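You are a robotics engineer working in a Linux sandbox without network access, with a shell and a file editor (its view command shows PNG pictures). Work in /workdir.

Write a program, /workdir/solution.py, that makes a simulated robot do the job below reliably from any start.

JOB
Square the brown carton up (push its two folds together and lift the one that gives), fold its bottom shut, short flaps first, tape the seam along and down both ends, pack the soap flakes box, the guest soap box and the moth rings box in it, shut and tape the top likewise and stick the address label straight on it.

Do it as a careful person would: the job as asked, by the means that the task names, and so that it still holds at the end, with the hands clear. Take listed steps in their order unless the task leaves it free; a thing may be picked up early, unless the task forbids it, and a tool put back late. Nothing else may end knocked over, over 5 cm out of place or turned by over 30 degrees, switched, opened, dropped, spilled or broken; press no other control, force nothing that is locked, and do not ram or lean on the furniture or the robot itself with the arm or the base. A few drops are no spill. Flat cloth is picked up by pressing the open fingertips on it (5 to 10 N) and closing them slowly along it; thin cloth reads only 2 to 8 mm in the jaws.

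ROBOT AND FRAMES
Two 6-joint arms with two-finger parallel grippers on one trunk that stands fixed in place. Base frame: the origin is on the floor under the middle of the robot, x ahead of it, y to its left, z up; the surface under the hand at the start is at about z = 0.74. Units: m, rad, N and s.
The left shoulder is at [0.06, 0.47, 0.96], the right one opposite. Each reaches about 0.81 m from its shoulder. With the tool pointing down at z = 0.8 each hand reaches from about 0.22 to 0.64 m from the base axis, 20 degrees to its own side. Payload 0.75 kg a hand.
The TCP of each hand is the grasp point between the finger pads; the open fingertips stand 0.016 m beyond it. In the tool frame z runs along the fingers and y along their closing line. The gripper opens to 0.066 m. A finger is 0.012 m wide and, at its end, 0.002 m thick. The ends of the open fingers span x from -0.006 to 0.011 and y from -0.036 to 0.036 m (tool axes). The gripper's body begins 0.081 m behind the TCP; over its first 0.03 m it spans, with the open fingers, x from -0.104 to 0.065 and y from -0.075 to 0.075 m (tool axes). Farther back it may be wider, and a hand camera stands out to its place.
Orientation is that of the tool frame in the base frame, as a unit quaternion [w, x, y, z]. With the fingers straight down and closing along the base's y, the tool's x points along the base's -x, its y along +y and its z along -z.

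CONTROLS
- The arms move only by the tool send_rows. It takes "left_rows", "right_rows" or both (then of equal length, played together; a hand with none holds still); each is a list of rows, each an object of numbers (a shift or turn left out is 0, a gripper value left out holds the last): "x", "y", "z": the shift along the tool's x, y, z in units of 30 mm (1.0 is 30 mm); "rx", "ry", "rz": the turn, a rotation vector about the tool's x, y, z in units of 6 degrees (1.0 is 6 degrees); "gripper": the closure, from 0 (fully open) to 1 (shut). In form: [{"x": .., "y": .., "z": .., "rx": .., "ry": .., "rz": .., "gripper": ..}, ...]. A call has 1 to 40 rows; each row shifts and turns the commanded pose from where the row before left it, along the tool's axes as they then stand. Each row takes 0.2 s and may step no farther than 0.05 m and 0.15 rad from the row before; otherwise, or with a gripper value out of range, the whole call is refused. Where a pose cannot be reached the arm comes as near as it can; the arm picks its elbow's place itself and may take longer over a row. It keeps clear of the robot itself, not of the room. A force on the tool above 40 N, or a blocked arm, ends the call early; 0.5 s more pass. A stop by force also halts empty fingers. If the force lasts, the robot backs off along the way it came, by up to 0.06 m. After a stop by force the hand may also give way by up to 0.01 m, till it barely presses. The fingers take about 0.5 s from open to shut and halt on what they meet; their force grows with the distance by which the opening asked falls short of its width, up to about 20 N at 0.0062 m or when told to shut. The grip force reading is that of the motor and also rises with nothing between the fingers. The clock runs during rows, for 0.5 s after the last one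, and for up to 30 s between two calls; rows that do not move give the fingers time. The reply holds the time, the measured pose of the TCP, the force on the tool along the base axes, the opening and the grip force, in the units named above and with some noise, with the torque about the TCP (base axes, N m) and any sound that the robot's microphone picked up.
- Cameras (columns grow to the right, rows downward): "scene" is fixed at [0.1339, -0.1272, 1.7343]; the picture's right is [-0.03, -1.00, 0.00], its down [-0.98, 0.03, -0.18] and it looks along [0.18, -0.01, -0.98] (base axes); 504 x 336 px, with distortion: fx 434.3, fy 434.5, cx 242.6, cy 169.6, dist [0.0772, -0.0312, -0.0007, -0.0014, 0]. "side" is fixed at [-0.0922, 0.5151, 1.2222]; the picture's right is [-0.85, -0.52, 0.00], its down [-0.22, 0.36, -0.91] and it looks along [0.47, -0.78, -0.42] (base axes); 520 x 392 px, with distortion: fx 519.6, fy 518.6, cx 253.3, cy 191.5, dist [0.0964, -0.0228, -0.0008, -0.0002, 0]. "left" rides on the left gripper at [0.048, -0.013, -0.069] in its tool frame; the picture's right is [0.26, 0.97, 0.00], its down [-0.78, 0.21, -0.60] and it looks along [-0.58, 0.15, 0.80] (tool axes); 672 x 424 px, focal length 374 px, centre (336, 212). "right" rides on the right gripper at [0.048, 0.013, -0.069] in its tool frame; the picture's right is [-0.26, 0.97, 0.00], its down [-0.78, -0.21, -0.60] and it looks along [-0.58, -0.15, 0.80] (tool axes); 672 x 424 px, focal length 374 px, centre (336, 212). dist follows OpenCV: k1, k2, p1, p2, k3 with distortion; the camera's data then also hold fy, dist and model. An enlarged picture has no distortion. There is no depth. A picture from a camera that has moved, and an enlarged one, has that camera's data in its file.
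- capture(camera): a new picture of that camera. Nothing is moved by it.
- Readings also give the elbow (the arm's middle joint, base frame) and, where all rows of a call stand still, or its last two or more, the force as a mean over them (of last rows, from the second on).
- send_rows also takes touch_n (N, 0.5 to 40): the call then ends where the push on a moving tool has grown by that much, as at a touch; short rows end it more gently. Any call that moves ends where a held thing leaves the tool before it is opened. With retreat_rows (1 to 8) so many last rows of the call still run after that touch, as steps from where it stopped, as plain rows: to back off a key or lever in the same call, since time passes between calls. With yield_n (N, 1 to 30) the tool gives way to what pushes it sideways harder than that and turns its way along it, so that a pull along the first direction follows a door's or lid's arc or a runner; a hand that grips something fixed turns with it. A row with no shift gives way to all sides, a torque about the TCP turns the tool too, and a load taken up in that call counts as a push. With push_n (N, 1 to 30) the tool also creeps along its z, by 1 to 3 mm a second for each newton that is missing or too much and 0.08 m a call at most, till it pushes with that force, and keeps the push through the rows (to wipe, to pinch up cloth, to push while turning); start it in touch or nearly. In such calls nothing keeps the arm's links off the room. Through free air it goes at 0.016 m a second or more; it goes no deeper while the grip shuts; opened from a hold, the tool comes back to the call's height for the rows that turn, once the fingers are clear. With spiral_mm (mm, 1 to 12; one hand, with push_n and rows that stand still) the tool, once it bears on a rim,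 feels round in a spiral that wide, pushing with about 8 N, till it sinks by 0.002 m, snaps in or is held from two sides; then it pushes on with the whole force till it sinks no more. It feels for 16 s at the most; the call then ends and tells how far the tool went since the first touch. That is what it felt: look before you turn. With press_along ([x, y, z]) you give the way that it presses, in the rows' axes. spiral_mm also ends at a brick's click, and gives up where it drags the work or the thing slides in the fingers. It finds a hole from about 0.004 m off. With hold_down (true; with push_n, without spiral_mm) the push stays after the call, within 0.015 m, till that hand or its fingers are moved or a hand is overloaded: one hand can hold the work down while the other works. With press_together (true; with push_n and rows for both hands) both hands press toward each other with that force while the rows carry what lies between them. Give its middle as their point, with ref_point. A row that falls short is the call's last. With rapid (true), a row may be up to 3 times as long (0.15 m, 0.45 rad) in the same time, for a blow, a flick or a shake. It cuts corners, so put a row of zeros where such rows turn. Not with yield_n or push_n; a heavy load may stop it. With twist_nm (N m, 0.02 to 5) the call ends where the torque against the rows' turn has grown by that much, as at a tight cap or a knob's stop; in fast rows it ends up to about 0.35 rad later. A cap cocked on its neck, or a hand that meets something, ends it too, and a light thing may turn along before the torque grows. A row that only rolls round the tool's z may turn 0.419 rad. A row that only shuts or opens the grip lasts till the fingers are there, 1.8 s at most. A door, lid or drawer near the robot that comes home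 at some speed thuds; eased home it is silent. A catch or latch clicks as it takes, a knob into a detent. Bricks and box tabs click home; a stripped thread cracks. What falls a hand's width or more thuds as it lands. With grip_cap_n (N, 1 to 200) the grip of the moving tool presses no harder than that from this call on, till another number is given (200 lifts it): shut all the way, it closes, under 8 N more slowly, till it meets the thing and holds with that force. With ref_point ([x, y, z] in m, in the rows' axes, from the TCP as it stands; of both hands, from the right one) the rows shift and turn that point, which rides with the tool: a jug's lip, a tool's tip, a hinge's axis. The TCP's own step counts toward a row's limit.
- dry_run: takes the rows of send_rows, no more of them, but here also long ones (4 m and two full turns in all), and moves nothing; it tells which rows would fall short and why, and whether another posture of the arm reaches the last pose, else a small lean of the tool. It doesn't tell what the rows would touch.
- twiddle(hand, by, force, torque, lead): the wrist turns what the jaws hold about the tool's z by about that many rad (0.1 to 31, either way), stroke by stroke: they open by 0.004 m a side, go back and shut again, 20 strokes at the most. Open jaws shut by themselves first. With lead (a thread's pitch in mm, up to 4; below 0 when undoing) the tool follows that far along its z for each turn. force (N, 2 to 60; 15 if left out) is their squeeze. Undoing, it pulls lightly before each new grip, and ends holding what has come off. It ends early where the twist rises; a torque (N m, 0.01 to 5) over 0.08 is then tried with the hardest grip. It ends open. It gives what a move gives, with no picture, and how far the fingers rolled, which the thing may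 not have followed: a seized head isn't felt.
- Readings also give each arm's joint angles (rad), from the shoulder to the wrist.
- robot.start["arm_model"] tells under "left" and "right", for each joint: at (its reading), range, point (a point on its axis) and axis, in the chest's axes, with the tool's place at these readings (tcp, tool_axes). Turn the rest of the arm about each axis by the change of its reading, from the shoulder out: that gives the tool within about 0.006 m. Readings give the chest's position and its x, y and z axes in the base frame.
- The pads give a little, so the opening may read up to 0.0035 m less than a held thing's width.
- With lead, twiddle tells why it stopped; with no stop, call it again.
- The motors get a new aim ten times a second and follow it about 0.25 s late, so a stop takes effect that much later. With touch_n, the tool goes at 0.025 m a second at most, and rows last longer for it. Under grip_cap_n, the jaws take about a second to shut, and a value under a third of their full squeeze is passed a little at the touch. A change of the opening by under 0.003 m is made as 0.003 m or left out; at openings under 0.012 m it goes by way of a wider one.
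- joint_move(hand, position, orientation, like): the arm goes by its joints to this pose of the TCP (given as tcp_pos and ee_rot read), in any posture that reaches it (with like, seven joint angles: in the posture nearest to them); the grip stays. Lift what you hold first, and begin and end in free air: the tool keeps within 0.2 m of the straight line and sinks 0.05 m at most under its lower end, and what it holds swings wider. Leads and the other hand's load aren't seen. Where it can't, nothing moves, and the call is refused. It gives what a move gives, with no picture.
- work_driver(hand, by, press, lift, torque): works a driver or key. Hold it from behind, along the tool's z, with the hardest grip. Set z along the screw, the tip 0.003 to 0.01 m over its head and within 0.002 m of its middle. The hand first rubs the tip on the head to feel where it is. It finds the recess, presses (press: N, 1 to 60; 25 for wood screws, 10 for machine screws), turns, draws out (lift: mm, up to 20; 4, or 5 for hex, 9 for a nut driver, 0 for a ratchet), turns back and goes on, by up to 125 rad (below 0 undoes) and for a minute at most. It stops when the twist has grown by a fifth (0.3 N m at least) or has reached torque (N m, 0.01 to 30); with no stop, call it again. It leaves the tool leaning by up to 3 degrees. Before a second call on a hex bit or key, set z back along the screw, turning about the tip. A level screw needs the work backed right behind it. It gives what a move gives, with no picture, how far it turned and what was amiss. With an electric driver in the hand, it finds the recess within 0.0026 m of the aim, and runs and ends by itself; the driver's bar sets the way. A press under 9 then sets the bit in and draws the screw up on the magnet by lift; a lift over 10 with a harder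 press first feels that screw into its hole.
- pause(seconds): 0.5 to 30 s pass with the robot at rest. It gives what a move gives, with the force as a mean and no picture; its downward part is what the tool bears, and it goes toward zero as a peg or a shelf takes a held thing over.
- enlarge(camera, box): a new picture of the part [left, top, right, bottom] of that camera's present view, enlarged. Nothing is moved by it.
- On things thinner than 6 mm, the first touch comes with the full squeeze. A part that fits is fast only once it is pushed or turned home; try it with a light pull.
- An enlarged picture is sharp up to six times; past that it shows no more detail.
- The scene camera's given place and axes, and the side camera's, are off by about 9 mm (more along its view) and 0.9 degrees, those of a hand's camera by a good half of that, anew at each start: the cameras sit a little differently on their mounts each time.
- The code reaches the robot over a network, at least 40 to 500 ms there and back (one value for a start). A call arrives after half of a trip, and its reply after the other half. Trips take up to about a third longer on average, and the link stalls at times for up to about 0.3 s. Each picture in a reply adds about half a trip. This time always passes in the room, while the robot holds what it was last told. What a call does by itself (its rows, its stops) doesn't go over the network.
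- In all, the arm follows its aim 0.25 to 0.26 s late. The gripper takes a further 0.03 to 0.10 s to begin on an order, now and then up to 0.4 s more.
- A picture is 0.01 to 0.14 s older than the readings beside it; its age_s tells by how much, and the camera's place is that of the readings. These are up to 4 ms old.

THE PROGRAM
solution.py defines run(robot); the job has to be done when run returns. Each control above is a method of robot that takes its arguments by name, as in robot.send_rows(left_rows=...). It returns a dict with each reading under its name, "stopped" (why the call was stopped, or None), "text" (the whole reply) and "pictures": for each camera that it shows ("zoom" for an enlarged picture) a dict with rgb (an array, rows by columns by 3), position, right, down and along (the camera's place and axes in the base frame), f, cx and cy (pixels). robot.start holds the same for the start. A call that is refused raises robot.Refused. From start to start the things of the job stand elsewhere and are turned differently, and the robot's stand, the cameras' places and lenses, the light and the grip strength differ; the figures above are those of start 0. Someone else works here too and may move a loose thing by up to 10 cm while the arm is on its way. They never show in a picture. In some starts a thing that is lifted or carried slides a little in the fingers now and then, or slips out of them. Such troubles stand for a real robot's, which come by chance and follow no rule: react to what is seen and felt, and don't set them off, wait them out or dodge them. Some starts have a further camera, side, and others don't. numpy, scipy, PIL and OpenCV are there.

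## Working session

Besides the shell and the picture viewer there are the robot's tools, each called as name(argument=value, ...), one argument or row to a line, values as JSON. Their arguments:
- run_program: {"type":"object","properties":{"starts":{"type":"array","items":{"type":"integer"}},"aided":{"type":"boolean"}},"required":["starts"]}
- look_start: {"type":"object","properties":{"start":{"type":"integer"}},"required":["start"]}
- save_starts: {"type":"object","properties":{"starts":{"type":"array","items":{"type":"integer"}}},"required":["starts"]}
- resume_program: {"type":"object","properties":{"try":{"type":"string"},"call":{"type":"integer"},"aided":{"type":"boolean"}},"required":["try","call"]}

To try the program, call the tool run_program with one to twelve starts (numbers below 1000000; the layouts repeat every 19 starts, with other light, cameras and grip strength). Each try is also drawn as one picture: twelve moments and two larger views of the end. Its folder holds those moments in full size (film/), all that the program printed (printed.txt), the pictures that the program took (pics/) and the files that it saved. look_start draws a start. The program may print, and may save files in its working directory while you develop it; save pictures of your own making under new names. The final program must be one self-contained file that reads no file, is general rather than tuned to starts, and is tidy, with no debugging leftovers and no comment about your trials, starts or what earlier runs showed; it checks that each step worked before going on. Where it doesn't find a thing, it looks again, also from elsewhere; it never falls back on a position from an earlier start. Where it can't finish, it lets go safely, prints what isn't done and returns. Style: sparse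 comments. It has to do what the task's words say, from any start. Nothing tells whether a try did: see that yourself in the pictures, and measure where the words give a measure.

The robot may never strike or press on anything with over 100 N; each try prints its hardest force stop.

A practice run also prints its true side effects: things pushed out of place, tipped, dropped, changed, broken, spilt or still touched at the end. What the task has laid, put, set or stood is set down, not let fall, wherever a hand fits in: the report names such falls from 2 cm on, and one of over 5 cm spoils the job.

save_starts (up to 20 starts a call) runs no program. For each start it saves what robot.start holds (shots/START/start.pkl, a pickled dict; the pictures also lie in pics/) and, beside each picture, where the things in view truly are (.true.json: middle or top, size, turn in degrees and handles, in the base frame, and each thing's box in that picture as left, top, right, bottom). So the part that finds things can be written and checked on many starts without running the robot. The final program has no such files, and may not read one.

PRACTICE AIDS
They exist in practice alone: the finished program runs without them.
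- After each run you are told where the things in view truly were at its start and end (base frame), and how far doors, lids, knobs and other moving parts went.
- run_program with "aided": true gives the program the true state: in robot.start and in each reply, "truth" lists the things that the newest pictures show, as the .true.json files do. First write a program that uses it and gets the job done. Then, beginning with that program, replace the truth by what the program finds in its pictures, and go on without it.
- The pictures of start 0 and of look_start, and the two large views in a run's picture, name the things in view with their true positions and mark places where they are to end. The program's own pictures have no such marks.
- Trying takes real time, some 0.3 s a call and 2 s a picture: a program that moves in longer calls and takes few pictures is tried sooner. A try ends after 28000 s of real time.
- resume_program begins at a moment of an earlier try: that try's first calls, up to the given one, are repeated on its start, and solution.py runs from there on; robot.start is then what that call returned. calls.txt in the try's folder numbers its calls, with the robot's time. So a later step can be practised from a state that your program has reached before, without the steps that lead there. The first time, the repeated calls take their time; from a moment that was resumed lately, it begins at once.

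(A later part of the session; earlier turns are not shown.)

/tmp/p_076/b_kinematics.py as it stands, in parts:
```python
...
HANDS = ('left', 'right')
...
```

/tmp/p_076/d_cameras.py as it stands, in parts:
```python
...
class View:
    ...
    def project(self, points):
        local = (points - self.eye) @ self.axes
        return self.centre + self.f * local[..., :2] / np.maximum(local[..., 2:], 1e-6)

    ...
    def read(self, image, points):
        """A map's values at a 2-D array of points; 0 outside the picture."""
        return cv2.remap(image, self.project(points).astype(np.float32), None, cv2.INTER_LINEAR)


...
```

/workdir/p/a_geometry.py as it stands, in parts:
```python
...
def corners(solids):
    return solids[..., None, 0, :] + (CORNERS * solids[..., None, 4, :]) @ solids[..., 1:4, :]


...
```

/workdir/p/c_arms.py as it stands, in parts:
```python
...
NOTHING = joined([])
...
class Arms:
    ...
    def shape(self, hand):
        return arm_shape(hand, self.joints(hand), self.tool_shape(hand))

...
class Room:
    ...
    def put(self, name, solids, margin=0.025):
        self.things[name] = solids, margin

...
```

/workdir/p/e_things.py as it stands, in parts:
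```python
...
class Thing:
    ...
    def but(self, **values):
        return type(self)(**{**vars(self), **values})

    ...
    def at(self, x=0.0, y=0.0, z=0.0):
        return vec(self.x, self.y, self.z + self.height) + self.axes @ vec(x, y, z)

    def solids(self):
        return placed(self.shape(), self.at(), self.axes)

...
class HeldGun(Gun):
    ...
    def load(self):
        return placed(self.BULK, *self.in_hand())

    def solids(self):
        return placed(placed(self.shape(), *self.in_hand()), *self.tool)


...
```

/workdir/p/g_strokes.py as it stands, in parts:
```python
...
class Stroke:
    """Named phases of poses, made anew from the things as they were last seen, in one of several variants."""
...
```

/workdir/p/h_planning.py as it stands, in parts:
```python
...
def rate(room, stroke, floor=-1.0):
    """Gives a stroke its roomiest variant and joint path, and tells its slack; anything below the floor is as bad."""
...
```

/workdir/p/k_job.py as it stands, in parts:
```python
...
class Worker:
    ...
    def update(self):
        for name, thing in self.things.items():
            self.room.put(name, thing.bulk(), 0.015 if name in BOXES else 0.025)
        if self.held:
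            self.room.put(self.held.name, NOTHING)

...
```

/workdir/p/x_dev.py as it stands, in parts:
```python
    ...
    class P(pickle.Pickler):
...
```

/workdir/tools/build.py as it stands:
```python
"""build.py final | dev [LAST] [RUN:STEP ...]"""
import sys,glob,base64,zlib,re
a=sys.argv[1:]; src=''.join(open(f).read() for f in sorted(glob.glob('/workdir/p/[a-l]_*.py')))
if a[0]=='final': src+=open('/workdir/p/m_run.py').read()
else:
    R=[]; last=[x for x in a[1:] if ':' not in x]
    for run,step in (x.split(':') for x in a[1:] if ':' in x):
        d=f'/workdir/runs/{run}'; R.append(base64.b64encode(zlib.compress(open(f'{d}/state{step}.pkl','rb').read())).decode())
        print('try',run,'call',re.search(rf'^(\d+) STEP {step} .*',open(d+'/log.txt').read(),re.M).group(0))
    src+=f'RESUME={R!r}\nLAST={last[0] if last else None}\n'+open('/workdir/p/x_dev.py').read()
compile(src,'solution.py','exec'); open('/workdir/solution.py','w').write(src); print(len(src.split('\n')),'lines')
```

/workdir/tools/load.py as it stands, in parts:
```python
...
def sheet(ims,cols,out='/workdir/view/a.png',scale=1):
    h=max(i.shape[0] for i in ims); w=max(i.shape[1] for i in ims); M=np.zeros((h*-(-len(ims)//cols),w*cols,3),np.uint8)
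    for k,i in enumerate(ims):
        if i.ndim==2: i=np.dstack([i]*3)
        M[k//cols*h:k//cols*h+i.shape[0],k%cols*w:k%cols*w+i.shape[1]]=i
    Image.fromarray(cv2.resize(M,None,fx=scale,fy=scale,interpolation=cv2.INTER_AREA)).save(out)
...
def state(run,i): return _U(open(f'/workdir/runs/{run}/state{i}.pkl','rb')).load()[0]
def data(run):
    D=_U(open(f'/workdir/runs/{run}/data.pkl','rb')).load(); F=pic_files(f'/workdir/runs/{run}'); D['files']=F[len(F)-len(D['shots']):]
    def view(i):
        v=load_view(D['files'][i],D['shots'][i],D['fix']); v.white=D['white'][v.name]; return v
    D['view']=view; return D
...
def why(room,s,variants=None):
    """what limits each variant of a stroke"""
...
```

```bash
cd /workdir && export OMP_NUM_THREADS=1 && grep -v '^[0-9]*    ' runs/092_start64/log.txt | awk '($1>=95 && $1<=160) || ($1>=380 && $1<=620)' | cut -c1-220; cat /tmp/t7.py
```

```text
95 LOOK#1 moth rings box 306,47,-5.7 -> 306,47,-5.8 share 0.85 sl | T [0.301, 0.048, 0.771] 85.0 t0
108 LOOK#2 moth rings box 454,317,-45.0 -> 456,320,-44.3 share 0.91 sl | T [0.451, 0.322, 0.771] 46.0 t0
110 READY park_box left {'tilt': 0, 'side': 45} 15
113 LOOK#3 guest soap box 406,86,-5.8 -> 407,86,-5.4 share 0.86 sl | T [0.402, 0.087, 0.76] -6.0 t0
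117 LOOK#4 guest soap box 407,86,-5.4 -> 407,86,-6.1 share 0.86 sl | T [0.402, 0.087, 0.76] -6.0 t0
130 LOOK#5 guest soap box 478,220,0.0 -> 478,224,0.5 share 0.90 sl | T [0.473, 0.226, 0.76] 1.0 t0
132 READY park_box right {'tilt': 0, 'side': 45} 15
135 LOOK#6 soap flakes box 403,-55,37.7 -> 403,-55,37.5 share 0.85 sr | T [0.399, -0.053, 0.77] 38.0 t0
139 LOOK#7 soap flakes box 403,-55,37.5 -> 404,-55,37.6 share 0.85 sr | T [0.399, -0.053, 0.77] 38.0 t0
152 LOOK#8 soap flakes box 311,14,-90.0 -> 307,14,-90.5 share 0.85 sr | T [0.304, 0.016, 0.77] -90.0 t0
155 READY park_box left {'tilt': 0, 'side': -45} 15
158 LOOK#9 soap flakes box 307,14,-90.5 -> 308,15,-89.9 share 0.87 sl | T [0.304, 0.016, 0.77] -90.0 t0
380 GUN#34 1.2,0.0,16.6 swing -3.7 share 0.58 | T (array([ 5.,  1., 12.]), -3.9)
382 READY hold_end left {'sign': 1} 15
385 LOOK#35 carton 330,-175,-100.1 w89 n50 r82 f42 l88 -> 329,-172,-100.1 w90 n50 r81 f42 l89 share 0.90 sl | T [0.251, -0.16, 0.864] -100.0 t90 w90/90 F50 R87 B42 L87
390 LOOK#36 carton 329,-172,-100.1 w90 n89 r90 f89 l90 -> 328,-174,-100.3 w90 n89 r89 f86 l90 share 0.93 sl | T [0.25, -0.16, 0.864] -100.0 t90 w90/90 F88 R90 B86 L90
391 READY tape_right right {} 13
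409 LOOK#37 carton 328,-174,-100.3 w90 n89 r89 f86 l90 -> 330,-170,-99.5 w90 n87 r89 f87 l93 share 0.78 slr | T [0.252, -0.157, 0.864] -99.0 t90 w90/90 F52 R87 B51 L87
409 NOTE hold_end.away the tape does not hold the flaps; trying again
428 LOOK#38 carton 331,-170,-99.4 w90 n50 r84 f51 l88 -> 331,-170,-99.4 w89 n51 r83 f51 l87 share 0.96 s | T [0.252, -0.157, 0.864] -99.0 t90 w?/90 F? R87 B51 L?
429 READY watch left {'side': 0, 'steep': 48, 'flip': -1} 15
432 LOOK#39 carton 331,-170,-99.4 w89 n51 r83 f51 l87 -> 331,-171,-99.5 w89 n51 r82 f51 l87 share 0.95 sl | T [0.252, -0.157, 0.864] -99.0 t90 w90/90 F52 R87 B51 L87
432 RECOVERED cart 331,-171,-99.5 w89 n51 r83 f51 l87 T [0.252, -0.157, 0.864] -99.0 t90 w90/90 F52 R87 B51 L87; labe 540,12,-70.5 T -; tape 292,-634,-12.5 T [0.336, -0.526, 1.081] -129.0 t93; soap 550,344,0.5 T [0.543, 
433 READY show_gun right {} 15
438 GUN#40 1.6,0.0,18.8 swing -7.4 share 0.54 | T (array([ 6.,  1., 15.]), -7.8)
440 READY hold_end left {'sign': 1} 15
443 LOOK#41 carton 331,-171,-99.5 w89 n51 r83 f51 l87 -> 331,-169,-99.4 w90 n51 r82 f51 l86 share 0.95 sl | T [0.252, -0.157, 0.864] -99.0 t90 w90/90 F52 R87 B51 L87
448 LOOK#42 carton 331,-169,-99.4 w90 n89 r90 f89 l90 -> 330,-170,-99.5 w89 n91 r89 f88 l90 share 0.93 sl | T [0.253, -0.157, 0.864] -99.0 t90 w90/90 F89 R90 B88 L90
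449 READY tape_right right {} 14
463 LOOK#43 carton 330,-170,-99.5 w89 n91 r89 f88 l90 -> 331,-167,-99.3 w90 n88 r89 f89 l89 share 0.84 sl | T [0.252, -0.156, 0.864] -99.0 t90 w90/90 F90 R90 B90 L90
464 READY show_gun right {} 15
469 GUN#44 1.6,0.0,19.4 swing -7.4 share 0.44 | T (array([ 7.,  0., 20.]), -6.6)
471 READY hold_edge left {'sign': 1} 10
474 LOOK#45 carton 331,-167,-99.3 w90 n89 r90 f91 l89 -> 331,-171,-99.1 w90 n89 r90 f89 l89 share 0.81 sl | T [0.252, -0.156, 0.864] -99.0 t90 w90/90 F90 R90 B90 L90
477 READY tape_left right {'lean': 9} 3
488 LOOK#46 carton 331,-171,-99.1 w90 n89 r90 f89 l89 -> 318,-201,-104.1 w90 n90 r90 f88 l89 share 0.77 slr | T [0.242, -0.181, 0.864] -104.0 t90 w90/90 F90 R90 B90 L90
489 READY show_gun right {} 15
494 GUN#47 1.4,0.0,27.0 swing -6.5 share 0.51 | T (array([ 7.,  0., 23.]), -6.7)
495 READY lay_gun right {'tilt': 20} 15
503 LOOK#48 tape gun 292,-634,-12.5 -> 298,-635,-13.1 share 0.83 sr | T [0.386, -0.637, 0.769] -13.0 t0
504 READY watch left {'side': 0, 'steep': 48, 'flip': -1} 15
505 READY watch right {'side': 0, 'steep': 48, 'flip': 1} 15
509 LOOK#49 carton 318,-201,-104.1 w90 n90 r90 f88 l89 -> 318,-202,-104.3 w89 n88 r90 f87 l89 share 0.85 slr | T [0.242, -0.181, 0.864] -104.0 t90 w90/90 F90 R90 B90 L90
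509 STEP 6 turn the carton over clock 887 real 1123
511 READY carry left {'twist': -18, 'tilt': 7, 'sign': 1} 15 carry right {'twist': -18, 'tilt': 7, 'sign': -1} 15
514 LOOK#50 carton 318,-202,-104.3 w89 n88 r90 f87 l89 -> 319,-202,-104.5 w90 n90 r90 f91 l91 share 0.85 sl | T [0.242, -0.181, 0.864] -104.0 t90 w90/90 F90 R90 B90 L90
526 LOOK#51 carton 340,-100,-90.0 w89 n88 r90 f87 l89 -> 341,-100,-92.4 w91 n89 r89 f89 l90 share 0.82 sl | T [0.261, -0.095, 0.864] -92.0 t90 w90/90 F90 R90 B90 L90
532 READY carry left {'twist': -18, 'tilt': 7, 'sign': 1} 15 carry right {'twist': -18, 'tilt': 7, 'sign': 1} 15
536 LOOK#52 carton 341,-100,-92.4 w91 n89 r89 f89 l90 -> 342,-100,-92.1 w90 n92 r89 f89 l88 share 0.90 slr | T [0.261, -0.095, 0.864] -92.0 t90 w90/90 F90 R90 B90 L90
547 LOOK#53 carton 326,-20,-90.0 w90 n0 r0 f0 l0 -> 325,-21,-90.4 w90 n-0 r2 f-0 l-1 share 0.94 s | T [0.398, -0.018, 0.79] -90.0 t90 w90/90 F-1 R0 B1 L-0
547 STEP 7 spread the top flaps clock 964 real 1218
555 READY spread_short left {} 15 spread_short right {} 15
559 LOOK#54 carton 325,-21,-90.4 w90 n-0 r2 f-0 l-1 -> 326,-21,-90.4 w90 n-0 r1 f-0 l-1 share 0.88 slr | T [0.398, -0.018, 0.79] -90.0 t90 w90/90 F-1 R0 B1 L-0
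567 LOOK#55 carton 326,-21,-90.4 w90 n-0 r-26 f-0 l-26 -> 327,-30,-90.6 w90 n-0 r-24 f0 l-25 share 0.85 slr | T [0.397, -0.028, 0.79] -90.0 t90 w90/90 F-1 R-24 B1 L-25
569 READY spread_long left {} 15 spread_long right {} 15
573 LOOK#56 carton 327,-30,-90.6 w90 n-0 r-24 f0 l-25 -> 325,-31,-90.4 w90 n-0 r-23 f-0 l-27 share 0.89 slr | T [0.397, -0.028, 0.79] -90.0 t90 w90/90 F-1 R-24 B1 L-25
581 LOOK#57 carton 325,-31,-90.4 w90 n-22 r-23 f-22 l-27 -> 326,-28,-87.3 w90 n-21 r-24 f-21 l-25 share 0.92 slr | T [0.4, -0.022, 0.79] -87.0 t90 w90/90 F-21 R-24 B-21 L-25
581 STEP 8 pack the soap flakes box clock 1014 real 1274
585 LOOK#58 carton 326,-28,-87.3 w90 n-21 r-24 f-21 l-25 -> 326,-28,-87.3 w90 n-21 r-23 f-21 l-25 share 0.89 slr | T [0.4, -0.022, 0.79] -87.0 t90 w90/90 F-21 R-24 B-21 L-25
585 READY pack_box left {'side': 45} -1000
585 NOTE to pack_box no room for the left hand to work; trying again
606 LOOK#59 carton 326,-27,-87.7 w91 n-22 r-25 f-22 l-24 -> 326,-27,-87.7 w91 n-22 r-24 f-21 l-24 share 0.92 s | T [0.4, -0.022, 0.79] -87.0 t90 w?/? F? R? B? L?
608 READY watch left {'side': 0, 'steep': 48, 'flip': 1} 15
610 READY watch right {'side': 0, 'steep': 48, 'flip': 1} 15
614 LOOK#60 carton 326,-27,-87.7 w91 n-22 r-24 f-21 l-24 -> 327,-27,-87.7 w91 n-22 r-24 f-21 l-24 share 0.95 slr | T [0.4, -0.022, 0.79] -87.0 t90 w90/90 F-21 R-24 B-21 L-25
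614 RECOVERED cart 327,-27,-87.7 w91 n-22 r-25 f-21 l-24 T [0.4, -0.022, 0.79] -87.0 t90 w90/90 F-21 R-24 B-21 L-25; labe 540,12,-70.5 T -; tape 299,-634,-13.4 T -; soap 550,344,-0.5 T [0.543, 0.346, 0.77] 0.0 t0; gues 4
618 LOOK#61 carton 327,-27,-87.7 w91 n-22 r-25 f-21 l-24 -> 327,-28,-87.7 w91 n-22 r-24 f-21 l-24 share 0.94 slr | T [0.4, -0.022, 0.79] -87.0 t90 w90/90 F-21 R-24 B-21 L-25
618 READY pack_box left {'side': 45} -1000
618 NOTE to pack_box no room for the left hand to work; trying again
exec(open('/workdir/tools/load.py').read())
import re
for run in sys.argv[1:]:
    D=data(run); L=D['looks']; T=D['trace']; log=open(f'/workdir/runs/{run}/log.txt').read()
    miss=[int(m) for m in re.findall(r'^(\d+) NOTE .*missing on the left',log,re.M)]
    for j,(n,tag,k,r,heard) in enumerate(T):
        if tag=='tape_left.press':
            held=[l for l in L if l[0]<n and isinstance(l[3],HeldGun)][-1][3]; lc=[l for l in L if l[0]<n and isinstance(l[3],Carton)][-1]; c=lc[3]; c2=[l for l in L if l[0]>n and isinstance(l[3],Carton)][0][3]
            out=[]; lean=re.findall(r'lean.: (\d+)',[l for l in log.split('\n') if 'READY tape_left' in l and int(l.split()[0])<n][-1])
            for n2,tag2,k2,r2,h2 in T[j:j+4]:
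                A=Arms.__new__(Arms); A.last=r2; p,R=forward('right',A.read_joints('right')+D['fix']['right'][6:]); o,Q=held.in_hand()
                rol=(p+R@(o+Q@Gun.ROLLER)-c.at())@c.axes*1e3; ax=R@Q[:,0]@c.axes
                out.append('%s(%.0f,%.0f,%.0f l%.0f w%.1f r%d%s)'%(tag2[10],rol[0]+120.5,rol[1],rol[2],math.degrees(math.atan2(-ax[0],-ax[2])),r2['right_width']*1e3,''.join(h2).count('rip'),'s'*''.join(h2).count('snap')))
            print('FAIL' if any(n<m<n+60 for m in miss) else 'ok  ',run[9:],'T' if c.legs else 'B',n,*lean,'z%.0f s%.0f g%.0f'%(held.z*1e3,held.swing,r['right_grasp_force']),*out,'mv',((c2.at()-c.at())@c.axes*1e3).round()[:2],'%.0f'%(c2.yaw-c.yaw),'w',lc[5].get('brown carton left wall',{}).get('now'))
```

```bash
cd /workdir && export OMP_NUM_THREADS=1 && python /tmp/t7.py $(ls runs | grep '^092' | grep -v start65) 2>&1 | cut -c1-230; cat > /tmp/u1.py <<'E'
exec(open('/workdir/tools/load.py').read())
j=state('092_start64',8); j.update(); room=j.room; b=j.things['soap flakes box']; c=j.carton
print(b.at(),b.yaw,c.at(),c.yaw, j.plan['top'].thing.at(), j.plan['top'].thing.yaw, j.plan['top'].slack)
for bb,cc in ((b,c),(b,j.plan['top'].thing),(b.but(x=b.x-0.005),c),(b.but(x=b.x-0.01),c),(b.but(x=b.x-0.02),c)):
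    s=Stroke(pack_box,'left',bb,cc); print(rate(room,s)); 
why(room,Stroke(pack_box,'left',b,c)); why(room,Stroke(pack_box,'left',b.but(x=b.x-.01),c))
j=state('092_start65',1); j.update(); room=j.room; b=j.things['soap flakes box']
print(b.at(),b.yaw)
for n in ('guest soap box','moth rings box'): room.put(n,NOTHING)
for h in HANDS:
    print(h); why(room,Stroke(park_box,h,b,b))
E
python /tmp/u1.py 2>&1 | cut -c1-200 | tail -60; grep -n "def spare_reach" -A14 p/b_kinematics.py; grep -n "def postures" -A25 p/b_kinematics.py
```

```text
FAIL 20 B 492 13 z19 s-1 g22 p(34,7,-35 l8 w23.2 r1) w(35,6,-8 l11 w23.2 r1) e(35,3,-6 l14 w22.8 r0) t(129,-1,4 l25 w24.2 r1) mv [81. -2.] -5 w 90.0
ok   20 B 596 13 z22 s-2 g22 p(34,6,-37 l8 w23.0 r1) w(35,4,-8 l11 w23.0 r2) e(35,3,-6 l14 w22.8 r0) t(136,3,6 l25 w22.8 r3) mv [3. 1.] 0 w 89.9
ok   20 T 910 6 z24 s-6 g20 p(31,5,-33 l1 w23.2 r1) w(35,1,-6 l5 w23.6 r2) e(34,0,-2 l15 w23.2 r0) t(140,3,3 l24 w23.0 r4) mv [0. 0.] -0 w 89.6
ok   28 B 365 11 z19 s6 g33 p(36,8,-35 l6 w22.8 r1) w(36,6,-6 l10 w22.8 r1) e(37,5,-2 l14 w22.8 r0) t(141,2,3 l24 w22.8 r4) mv [ 6. -5.] -3 w 89.8
ok   28 T 687 9 z18 s7 g33 p(28,6,-34 l4 w23.0 r1) w(32,3,-6 l8 w23.0 r1) e(35,3,-1 l14 w22.8 r0) t(141,4,3 l24 w22.8 r4) mv [ 2. -3.] -1 w 89.6
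ok   57 B 384 13 z16 s0 g32 p(32,5,-36 l8 w22.8 r1) w(32,3,-8 l12 w22.8 r1) e(35,4,-2 l15 w22.8 r1) t(141,3,3 l24 w22.8 r3) mv [ 3. -3.] -1 w 89.7
FAIL 57 T 682 6 z17 s-3 g33 p(29,6,-33 l1 w22.8 r1) w(29,0,-5 l5 w22.8 r1) e(34,3,0 l15 w22.8 r1) t(140,4,3 l24 w22.8 r3) mv [-1. -2.] -0 w 89.4
ok   57 T 759 6 z15 s-1 g33 p(29,7,-33 l1 w22.8 r1) w(30,0,-5 l5 w22.8 r1) e(34,3,1 l15 w22.8 r1) t(140,6,4 l25 w22.8 r3) mv [-0. -2.] -0 w 89.4
ok   59 B 382 9 z16 s-7 g30 p(35,5,-35 l3 w22.9 r1) w(35,3,-6 l7 w22.9 r1) e(35,3,-2 l14 w22.9 r0) t(140,1,4 l24 w22.9 r4) mv [ 6. -2.] -2 w 89.7
ok   59 T 692 6 z15 s-8 g29 p(32,4,-32 l1 w22.9 r1) w(32,0,-4 l5 w22.9 r1) e(35,1,-0 l14 w22.9 r0) t(140,4,4 l24 w22.9 r4) mv [ 3. -5.] -3 w 89.4
ok   61 B 355 11 z18 s1 g33 p(32,6,-36 l6 w22.9 r1) w(34,4,-3 l10 w22.9 r1) e(36,4,-0 l14 w22.7 r1) t(140,2,4 l25 w22.7 r3) mv [ 3. -3.] -1 w 89.9
ok   61 T 656 9 z16 s1 g33 p(28,6,-36 l4 w22.9 r1) w(30,4,-4 l8 w22.9 r1) e(35,5,-0 l15 w22.9 r1) t(141,6,4 l24 w22.7 r3) mv [ 1. -2.] -1 w 89.6
ok   62 B 370 11 z14 s2 g33 p(34,7,-36 l6 w22.9 r1) w(37,6,-7 l9 w22.9 r1) e(36,4,-3 l14 w22.6 r0) t(141,2,5 l24 w22.9 r4) mv [ 7. -3.] -2 w 89.7
ok   62 T 743 9 z22 s-0 g34 p(28,4,-33 l4 w22.9 r1) w(33,4,-3 l8 w22.9 r1) e(35,4,-1 l14 w22.6 r1) t(141,3,2 l24 w22.6 r3) mv [ 3. -3.] -2 w 89.5
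ok   63 B 449 9 z15 s-5 g33 p(32,5,-36 l4 w22.9 r1) w(32,4,-5 l8 w22.9 r1) e(33,4,-2 l14 w22.7 r0) t(138,2,4 l24 w22.7 r4) mv [ 4. -3.] -1 w 89.8
ok   63 T 764 6 z14 s-6 g33 p(31,2,-32 l1 w22.9 r1) w(31,0,-1 l5 w22.9 r1) e(34,3,1 l15 w22.7 r0) t(141,3,5 l24 w22.7 r4) mv [ 2. -4.] -2 w 89.6
ok   64 B 479 9 z19 s-7 g34 p(34,7,-36 l3 w22.7 r1) w(34,5,-6 l7 w23.0 r1) e(33,4,-5 l14 w22.7 r0) t(134,3,8 l25 w23.0 r3) mv [31. -8.] -5 w 89.7
FAIL 67 B 420 11 z14 s7 g33 p(35,10,-36 l5 w22.9 r1) w(34,8,-7 l10 w22.9 r1) e(33,4,-4 l14 w22.9 r0) t(136,3,5 l25 w22.9 r1) mv [ 6. -2.] -2 w 89.0
FAIL 67 B 504 9 z16 s-4 g33 p(33,6,-37 l4 w22.9 r1) w(35,4,-8 l7 w22.9 r1) e(34,2,-6 l14 w22.9 r0) t(134,1,8 l26 w22.9 r1) mv [ 83. -14.] -8 w 89.0
ok   67 B 601 11 z16 s5 g33 p(33,6,-36 l6 w22.9 r1) w(37,4,-9 l9 w22.9 r2) e(36,2,-7 l14 w22.7 r0) t(137,1,6 l25 w22.9 r3) mv [23. -8.] -4 w 88.9
ok   67 T 919 9 z18 s5 g33 p(28,5,-32 l4 w22.9 r1) w(30,-1,-5 l8 w22.9 r1) e(32,-0,-1 l15 w22.9 r0) t(138,2,5 l24 w22.9 r4) mv [ 1. -1.] -0 w 88.6
[0.55  0.344 0.742] 0.46711860114276105 [ 0.326 -0.028  0.84 ] -87.33959025012243 [ 0.326 -0.02   0.84 ] -90.0 0.007355581432863559
-1.0
0.007672446745348616
-1.0
-1.0
-1.0
{'side': 45} out of reach
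{'side': -45} out of reach
{'side': 135} out of reach
{'side': -135} out of reach
{'side': 45} out of reach
{'side': -45} out of reach
{'side': 135} out of reach
{'side': -135} out of reach
[0.4   0.036 0.743] 8.459398704512752
left
{'tilt': 0, 'side': 45} {'label feeder': -13} at 0/19 part 2
{'tilt': 0, 'side': 45} {'label feeder': -13, 'reach': -27} at 0/19 part 2
{'tilt': 0, 'side': -45} {'label feeder': -13} at 0/19 part 2
{'tilt': 0, 'side': -45} {'label feeder': -13, 'reach': -27} at 0/19 part 2
{'tilt': 15, 'side': 45} out of reach
{'tilt': 0, 'side': 135} {'label feeder': -13, 'reach': -27} at 0/27 part 2
{'tilt': 15, 'side': -45} out of reach
{'tilt': -15, 'side': 45} {'label feeder': -18} at 0/19 part 2
{'tilt': -15, 'side': 45} {'label feeder': -18} at 0/19 part 2
{'tilt': 0, 'side': -135} {'label feeder': -13} at 0/27 part 2
{'tilt': 15, 'side': 135} out of reach
{'tilt': -15, 'side': -45} {'label feeder': -18} at 0/19 part 2
{'tilt': -15, 'side': -45} {'label feeder': -18} at 0/19 part 2
{'tilt': 15, 'side': -135} out of reach
{'tilt': -15, 'side': 135} out of reach
{'tilt': -15, 'side': -135} out of reach
right
{'tilt': 0, 'side': 45} out of reach
{'tilt': 0, 'side': -45} out of reach
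{'tilt': 15, 'side': 45} {'label feeder': -16} at 0/19 part 2
{'tilt': 15, 'side': 45} {'label feeder': -16, 'reach': 2} at 0/19 part 2
{'tilt': 0, 'side': 135} out of reach
{'tilt': 15, 'side': -45} {'label feeder': -16} at 0/19 part 2
{'tilt': 15, 'side': -45} {'label feeder': -16, 'reach': 2} at 0/19 part 2
{'tilt': -15, 'side': 45} out of reach
{'tilt': 0, 'side': -135} out of reach
{'tilt': 15, 'side': 135} out of reach
{'tilt': -15, 'side': -45} out of reach
{'tilt': 15, 'side': -135} out of reach
{'tilt': -15, 'side': 135} out of reach
{'tilt': -15, 'side': -135} out of reach
78:def spare_reach(q):
79-    """What the arm has left, in metres, before it is stretched or a joint is at a limit."""
80-    stretch = math.sqrt(0.1836 + 0.18356 * math.cos(q[..., 2].min() - 0.197))
81-    return min(0.606 - stretch, 0.15 * (joint_room(q) - 0.03))
82-
83-
84-def hand_shape(hand, width):
85-    y = SIDE[hand] * 0.013
86-    parts = [block((-0.033, -0.035, -0.225), (0.03, 0.035, -0.1)),
87-             block((-0.033, -0.075, -0.1), (0.027, 0.075, -0.075)),
88-             block((0.035, y - 0.011, -0.088), (0.057, y + 0.011, -0.068)),
89-             block((-0.104, -0.022, -0.125), (-0.055, 0.022, -0.085)),
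90-             block((-0.055, -0.02, -0.125), (-0.03, 0.02, -0.1))]
91-    for near, far in zip(FINGER_CUTS, FINGER_CUTS[1:]):
92-        d = min(0.064, 0.3 * near + 0.7 * far)
47:def postures(hand, poses):
48-    """The continuous joint paths through a dense list of poses; none if one is out of reach."""
49-    p, R = (np.array(part) for part in zip(*poses))
50-    wrist = p - 0.2 * R[:, :, 2] - SHOULDER[hand]
51-    far, upper, kink = norm(wrist), math.hypot(0.06, 0.3), math.atan2(0.06, 0.3)
52-    if far.max() > upper + 0.3 - 1e-4 or far.min() < 0.05:
53-        return []
54-    waist = np.arctan2(wrist[:, 1], wrist[:, 0])
55-    lift = (np.arctan2(norm(wrist[:, :2]), wrist[:, 2]) - kink
56-            - np.arccos((upper ** 2 + far ** 2 - 0.09) / (2 * upper * far)))
57-    bend = np.pi + kink - np.arccos((upper ** 2 + 0.09 - far ** 2) / (0.6 * upper))
58-    M = np.swapaxes(spin(2, waist) @ spin(1, lift + bend), 1, 2) @ R
59-    g, out = SIDE[hand], []
60-    for flip in (1, -1):
61-        q = np.column_stack([g * waist, lift, bend, g * np.arctan2(flip * M[:, 1, 2], flip * M[:, 0, 2]),
62-                             flip * np.arccos(np.clip(M[:, 2, 2], -1, 1)),
63-                             g * np.arctan2(flip * M[:, 2, 1], -flip * M[:, 2, 0])])
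64-        out.append(np.unwrap(q, axis=0))
65-    return out
66-
67-
68-def nearest_posture(hand, poses, like):
69-    paths = [q + 2 * np.pi * np.round((like - q[0]) / (2 * np.pi)) for q in postures(hand, poses)]
70-    return min(paths, key=lambda q: np.abs(q[0] - like).sum(), default=None)
71-
72-
```

```bash
cd /workdir && export OMP_NUM_THREADS=1 && for s in 20 67 57 64; do echo $s; grep 'GUN#\|NOTE\|READY take_gun' runs/092_start$s/log.txt | cut -c1-110; done; awk '$1>=415 && $1<=452' runs/092_start67/log.txt | cut -c1-200; awk '$1>=680 && $1<=712' runs/092_start57/log.txt | cut -c1-200
```

```text
20
400 READY take_gun right {} 15
416 GUN#29 1.6,0.0,33.8 swing -0.1 share 0.65 | T (array([ 1.,  4., 25.]), -0.9)
449 GUN#33 1.6,0.0,33.7 swing -0.4 share 0.61 | T (array([ 2.,  3., 25.]), 0.1)
455 GUN#34 1.7,0.0,34.5 swing -0.3 share 0.58 | T (array([ 2.,  3., 26.]), 0.1)
465 READY take_gun right {} 15
482 GUN#38 1.7,0.0,19.2 swing -0.6 share 0.59 | T (array([ 1.,  4., 15.]), -0.6)
506 GUN#41 0.9,0.0,28.9 swing -0.3 share 0.75 | T (array([ 2.,  4., 24.]), 0.0)
522 NOTE to watch tape is missing on the left; trying again
570 READY take_gun right {} 15
586 GUN#50 1.2,0.0,22.0 swing -1.6 share 0.67 | T (array([ 1.,  4., 18.]), -1.8)
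611 GUN#53 0.5,0.0,31.0 swing -0.5 share 0.66 | T (array([ 1.,  4., 22.]), -0.7)
850 READY take_gun right {} 15
867 GUN#87 1.6,0.0,20.0 swing -4.4 share 0.62 | T (array([ 1.,  4., 15.]), -3.9)
900 GUN#91 1.9,0.0,24.4 swing -5.6 share 0.58 | T (array([ 2.,  4., 15.]), -5.0)
925 GUN#94 1.9,0.0,26.8 swing -4.9 share 0.61 | T (array([ 2.,  4., 20.]), -4.9)
67
360 READY take_gun right {} 15
378 GUN#29 -0.0,0.0,15.0 swing 5.6 share 0.77 | T (array([-5.,  3., 11.]), 4.2)
410 GUN#33 0.5,0.0,14.1 swing 6.9 share 0.60 | T (array([-6.,  3., 10.]), 5.0)
435 GUN#36 -0.3,0.0,16.3 swing 2.5 share 0.74 | T (array([-5.,  3., 14.]), 1.8)
450 NOTE to watch tape is missing on the left; trying again
478 READY take_gun right {} 15
494 GUN#43 0.1,0.0,15.8 swing -3.8 share 0.78 | T (array([-5.,  3., 15.]), -5.8)
518 GUN#46 0.1,0.0,23.2 swing -3.5 share 0.79 | T (array([-5.,  3., 22.]), -4.5)
533 NOTE to watch tape is missing on the left; trying again
574 READY take_gun right {} 15
591 GUN#55 -0.2,0.0,15.6 swing 5.2 share 0.71 | T (array([-4.,  4., 14.]), 4.4)
616 GUN#58 -0.2,0.0,17.5 swing 5.8 share 0.70 | T (array([-5.,  3., 16.]), 4.9)
861 READY take_gun right {} 15
878 GUN#92 0.6,0.0,15.3 swing 6.7 share 0.63 | T (array([-3.,  3., 13.]), 5.4)
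909 GUN#96 0.7,0.0,17.7 swing 5.4 share 0.61 | T (array([-4.,  2., 14.]), 4.2)
934 GUN#99 0.7,0.0,19.3 swing 6.2 share 0.66 | T (array([-4.,  2., 17.]), 4.7)
57
324 READY take_gun right {} 12
341 GUN#29 -0.2,0.0,15.0 swing 0.1 share 0.54 | T (array([11., -1.,  8.]), -0.2)
374 GUN#33 -0.6,0.0,15.7 swing 0.3 share 0.44 | T (array([11., -1.,  8.]), 0.9)
399 GUN#36 -0.2,0.0,20.4 swing 1.7 share 0.52 | T (array([11., -1., 11.]), 0.7)
620 READY take_gun right {} 12
637 GUN#68 -0.3,0.0,16.2 swing -1.9 share 0.56 | T (array([10., -1., 10.]), -2.1)
672 GUN#72 0.4,0.0,17.4 swing -2.6 share 0.43 | T (array([11., -1.,  9.]), -2.0)
697 GUN#75 -0.1,0.0,18.0 swing -2.0 share 0.51 | T (array([10., -1., 13.]), -2.7)
712 NOTE to watch tape is missing on the left; trying again
732 READY take_gun right {} 12
749 GUN#82 -0.5,0.0,15.0 swing -1.3 share 0.50 | T (array([11., -1., 10.]), -1.4)
774 GUN#85 -0.3,0.0,16.4 swing -0.6 share 0.49 | T (array([10., -1., 12.]), -1.0)
64
364 READY take_gun right {} 15
380 GUN#34 1.2,0.0,16.6 swing -3.7 share 0.58 | T (array([ 5.,  1., 12.]), -3.9)
409 NOTE hold_end.away the tape does not hold the flaps; trying again
438 GUN#40 1.6,0.0,18.8 swing -7.4 share 0.54 | T (array([ 6.,  1., 15.]), -7.8)
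469 GUN#44 1.6,0.0,19.4 swing -7.4 share 0.44 | T (array([ 7.,  0., 20.]), -6.6)
494 GUN#47 1.4,0.0,27.0 swing -6.5 share 0.51 | T (array([ 7.,  0., 23.]), -6.7)
585 NOTE to pack_box no room for the left hand to work; trying again
618 NOTE to pack_box no room for the left hand to work; trying again
649 NOTE to pack_box no room for the left hand to work; trying again
680 NOTE to pack_box no room for the left hand to work; trying again
711 NOTE to pack_box no room for the left hand to work
415 LOOK#34 carton 325,-172,-99.9 w90 n88 r87 f88 l90 -> 325,-175,-99.5 w89 n89 r86 f90 l90 share 0.87 sl | T [0.254, -0.158, 0.864] -98.0 t90 w89/89 F90 R90 B90 L90
416    hold_edge.near send_ L[-3, 12, -1] w65.9
417    hold_edge.press send_ L[1, -10, 19] w65.9
418    to tape_left send_ R[7, 0, 2] w21.8
418 READY tape_left right {'lean': 11} 3
419    tape_left.near send_ R[-9, -12, -12] w21.8
420    tape_left.press send_ R[-8, -6, -11] w22.9 heard: rip
421    tape_left.wall send_ R[0, 7, -9] w22.9 heard: rip
422    tape_left.edge send_ R[10, 12, 6] w22.9
423    tape_left.top send_ R[5, 4, 8] w22.9 heard: rip
424    tape_left.away send_ R[-5, 2, -10] w21.6 heard: snap
425    hold_edge.away send_ L[1, -3, -4] w65.9
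429 LOOK#35 carton 325,-175,-99.5 w89 n89 r86 f90 l90 -> 323,-180,-101.0 w89 n91 r86 f89 l89 share 0.84 slr | T [0.252, -0.161, 0.864] -100.0 t90 w89/89 F90 R90 B90 L90
430    to show_gun send_ R[7, -1, 2] w21.6
430 READY show_gun right {} 15
435 GUN#36 -0.3,0.0,16.3 swing 2.5 share 0.74 | T (array([-5.,  3., 14.]), 1.8)
436    to lay_gun send_ R[-1, 1, -5] w21.6
436 READY lay_gun right {'tilt': 20} 15
437    lay_gun.near send_ R[1, 1, 0] w21.6
438    lay_gun.touch send_ R[0, 1, 8] w21.6
439    lay_gun.lay send_ R[2, -1, 8] w21.6
440    lay_gun.lay send_ R[0, 0, 2] w65.9
441    lay_gun.away send_ R[1, 1, -7] w65.9
444 LOOK#37 tape gun 292,-492,-19.2 -> 297,-494,-19.6 share 0.66 sr | T [0.393, -0.502, 0.769] -19.0 t0
445    to watch send_ L[6, -6, -1] w65.9
445 READY watch left {'side': 0, 'steep': 48, 'flip': -1} 15
446    to watch send_ R[1, 0, -4] w65.9
446 READY watch right {'side': 0, 'steep': 48, 'flip': 1} 15
450 LOOK#38 carton 323,-180,-101.0 w89 n91 r86 f89 l89 -> 325,-179,-100.8 w89 n88 r86 f87 l84 share 0.94 slr | T [0.252, -0.161, 0.864] -100.0 t90 w89/89 F90 R90 B90 L90
450 NOTE to watch tape is missing on the left; trying again
451    recover send_ L[1, 0, -3] w65.9
452    recover send_ R[-5, 3, -7] w65.9
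680    to tape_left send_ R[8, 0, 1] w21.9
680 READY tape_left right {'lean': 6} 4
681    tape_left.near send_ R[-10, -14, -11] w21.6
682    tape_left.press send_ R[-2, 0, -6] w22.8 heard: rip
683    tape_left.wall send_ R[7, 19, -1] w22.8 heard: rip
684    tape_left.edge send_ R[8, 11, 3] w22.8 heard: rip
685    tape_left.top send_ R[6, 5, 5] w22.8 heard: rip, rip, rip
686    tape_left.away send_ R[-6, 2, -9] w21.6 heard: snap
687    hold_edge.away send_ L[1, -2, -4] w66.0
691 LOOK#74 carton 349,-154,-90.8 w91 n86 r90 f88 l88 -> 347,-152,-91.1 w91 n85 r90 f87 l89 share 0.82 slr | T [0.413, -0.155, 0.79] -91.0 t90 w89/89 F90 R90 B90 L90
692    to show_gun send_ R[6, -1, -2] w21.6
692 READY show_gun right {} 15
697 GUN#75 -0.1,0.0,18.0 swing -2.0 share 0.51 | T (array([10., -1., 13.]), -2.7)
698    to lay_gun send_ R[-5, 4, -8] w21.6
698 READY lay_gun right {'tilt': 20} 15
699    lay_gun.near send_ R[1, 0, 0] w21.6
700    lay_gun.touch send_ R[0, 0, 6] w21.6
701    lay_gun.lay send_ R[0, -2, 10] w21.6
702    lay_gun.lay send_ R[1, -1, 4] w66.0
703    lay_gun.away send_ R[0, 1, -6] w66.0
706 LOOK#76 tape gun 298,-606,-22.4 -> 299,-608,-22.4 share 0.77 sr | T [0.375, -0.626, 0.769] -22.0 t0
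707    to watch send_ L[8, -12, 2] w66.0
707 READY watch left {'side': 0, 'steep': 48, 'flip': 1} 15
708    to watch send_ R[-1, 0, -5] w66.0
708 READY watch right {'side': 0, 'steep': 48, 'flip': 1} 15
712 LOOK#77 carton 347,-152,-91.1 w91 n85 r90 f87 l89 -> 346,-154,-90.9 w90 n87 r91 f88 l88 share 0.93 slr | T [0.413, -0.155, 0.79] -91.0 t90 w89/89 F90 R90 B90 L90
712 NOTE to watch tape is missing on the left; trying again
```

```bash
cd /workdir && export OMP_NUM_THREADS=1 && cat > /tmp/u2.py <<'E'
exec(open('/workdir/tools/load.py').read())
ims=[]
for a in sys.argv[1:]:
    run,i=a.split(':'); D=data(run); n,tag,b,c,fit,T,shots=D['looks'][int(i)]
    for s in shots[-3:]:
        v=D['view'](s); P=v.project(corners(c.solids()[::3]).reshape(-1,3)); x0,y0=np.maximum(P.min(0)-15,0).astype(int); x1,y1=(P.max(0)+15).astype(int)
        im=v.rgb[y0:y1,x0:x1]; k=min(480/im.shape[1],330/im.shape[0]); ims.append(cv2.resize(im,None,fx=k,fy=k))
sheet(ims,3)
E
python /tmp/u2.py 092_start57:77 092_start67:38 092_start67:48 092_start20:43; grep -n "LOOK#4[2-4]" runs/092_start20/log.txt | cut -c1-80;  grep -n "LOOK#4[7-9]" runs/092_start67/log.txt | cut -c1-80
```

```text
339:516 LOOK#42 tape gun 486,-548,-5.9 -> 485,-547,-6.1 share 0.75 slr | T [0.58
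344:522 LOOK#43 carton 329,-227,-97.4 w90 n91 r88 f91 l90 -> 328,-228,-97.3 w90 
350:544 LOOK#44 carton 327,-224,-97.3 w89 n90 r87 f89 l83 -> 327,-224,-97.3 w90 
356:527 LOOK#47 tape gun 298,-494,-19.8 -> 298,-493,-20.1 share 0.65 sr | T [0.3
361:533 LOOK#48 carton 295,-256,-109.3 w89 n80 r88 f82 l88 -> 295,-256,-109.7 w8
367:554 LOOK#49 carton 295,-255,-109.6 w89 n86 r87 f82 l86 -> 295,-255,-109.6 w8
```

View /workdir/view/a.png

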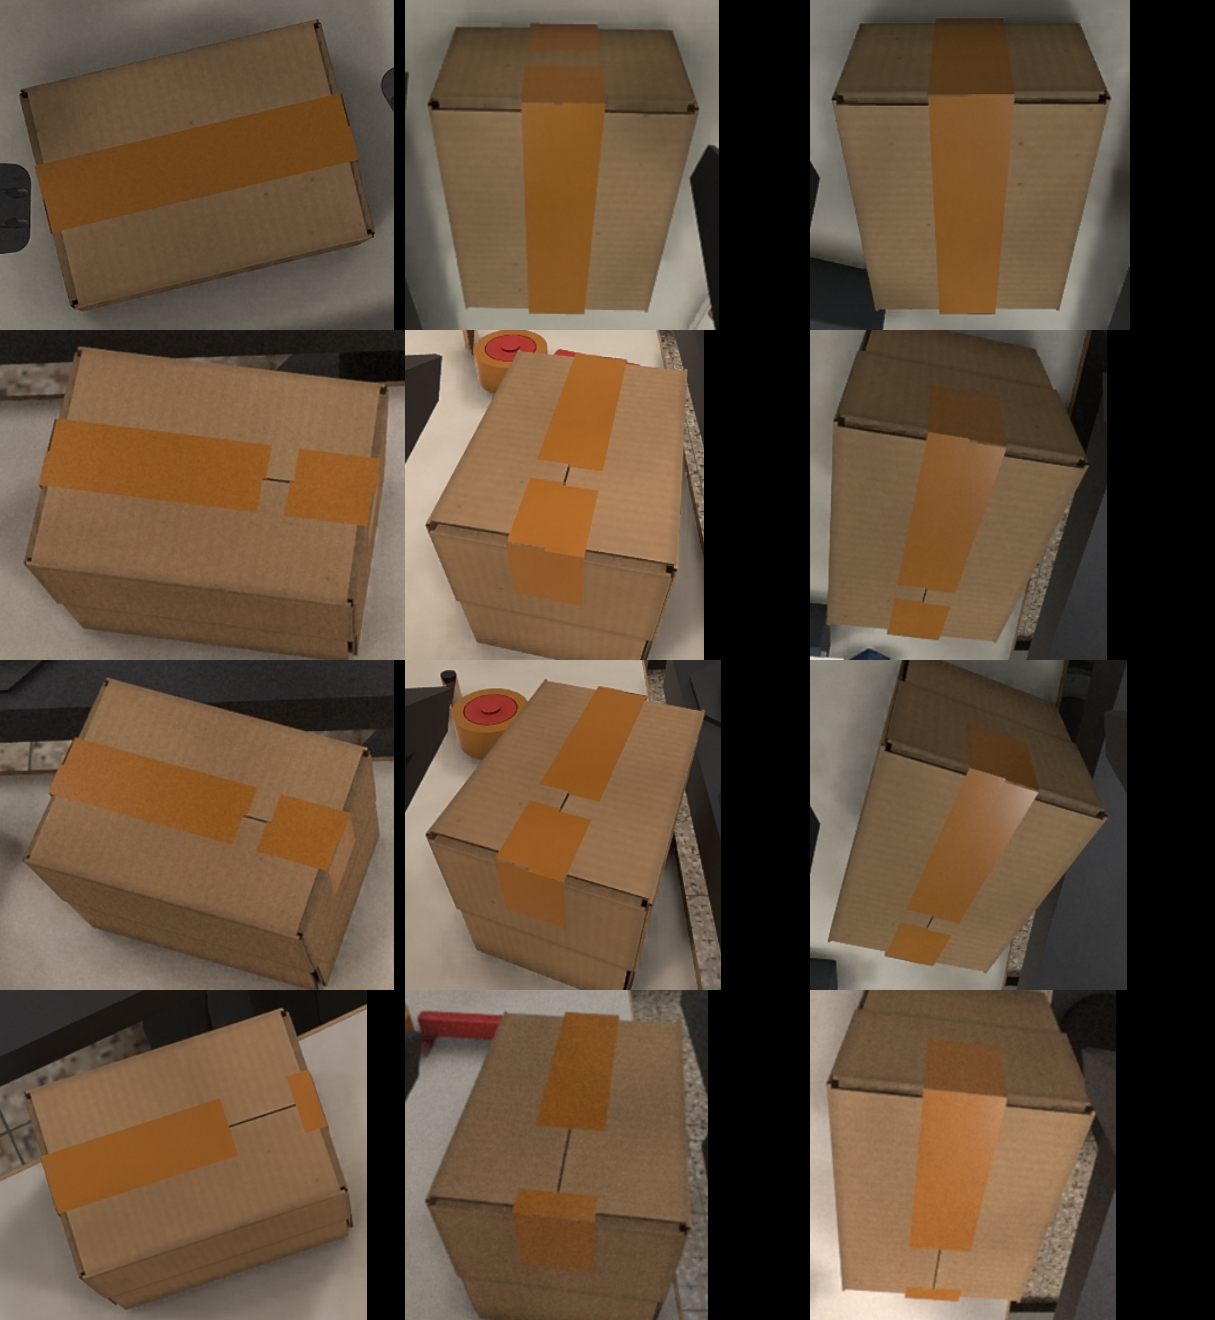

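```bash
cd /workdir && cat tools/exp.py; ls /tmp/*.py | head -50; ls exp* x/ 2>/dev/null
```

```text
"""exp.py RUN STEP CALL FILE : resume at CALL with things from the last looks; FILE defines experiment(job, rec, say)"""
exec(open('/workdir/tools/load.py').read())
import subprocess
run,step,call,f=sys.argv[1:]; call=int(call); D=data(run)
subprocess.run(['python','/workdir/tools/build.py','dev',f'{run}:{step}'])
L=[l for l in D['looks'] if l[0]<=call]; last={}
for l in L: last['held' if isinstance(l[3],HeldGun) else l[3].name]={k:(float(v) if isinstance(v,np.floating) else v) for k,v in vars(l[3]).items() if isinstance(v,(float,int,bool))}
s=open('/workdir/solution.py').read(); a="key=far); rec.n += 1\n"
s=s.replace(a,a+f'''        rec.n = {call} + 1; job.arms.last = r; S = {last!r}
        for k, v in S.items():
            if k in job.things: vars(job.things[k]).update(v)
        for h in HANDS: job.arms.resync(h); job.arms.width[h] = r[h + '_width']
        job.steps = lambda: [('x', lambda: 0)] * first + [('experiment', lambda: experiment(job, rec, say, S))]; job.attempt = lambda f: f(); dumps = lambda o: b''
''')+'\n'+open(f).read()
compile(s,'s','exec'); open('/workdir/solution.py','w').write(s)
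/tmp/cal2.py
/tmp/cal3.py
/tmp/col.py
/tmp/e.py
/tmp/e1.py
/tmp/e2.py
/tmp/e3.py
/tmp/e4.py
/tmp/e5.py
/tmp/e6.py
/tmp/e7.py
/tmp/ed1.py
/tmp/ed2.py
/tmp/ed3.py
/tmp/ed4.py
/tmp/f.py
/tmp/g.py
/tmp/g1.py
/tmp/g2.py
/tmp/g3.py
/tmp/g4.py
/tmp/g5.py
/tmp/g6.py
/tmp/h.py
/tmp/kp.py
/tmp/lf.py
/tmp/m.py
/tmp/m2.py
/tmp/pl.py
/tmp/plans.py
/tmp/rig.py
/tmp/sv.py
/tmp/t.py
/tmp/t1.py
/tmp/t10.py
/tmp/t11.py
/tmp/t12.py
/tmp/t13.py
/tmp/t14.py
/tmp/t2.py
/tmp/t20.py
/tmp/t21.py
/tmp/t22.py
/tmp/t23.py
/tmp/t3.py
/tmp/t4.py
/tmp/t5.py
/tmp/t6.py
/tmp/t7.py
/tmp/t7r.py
```

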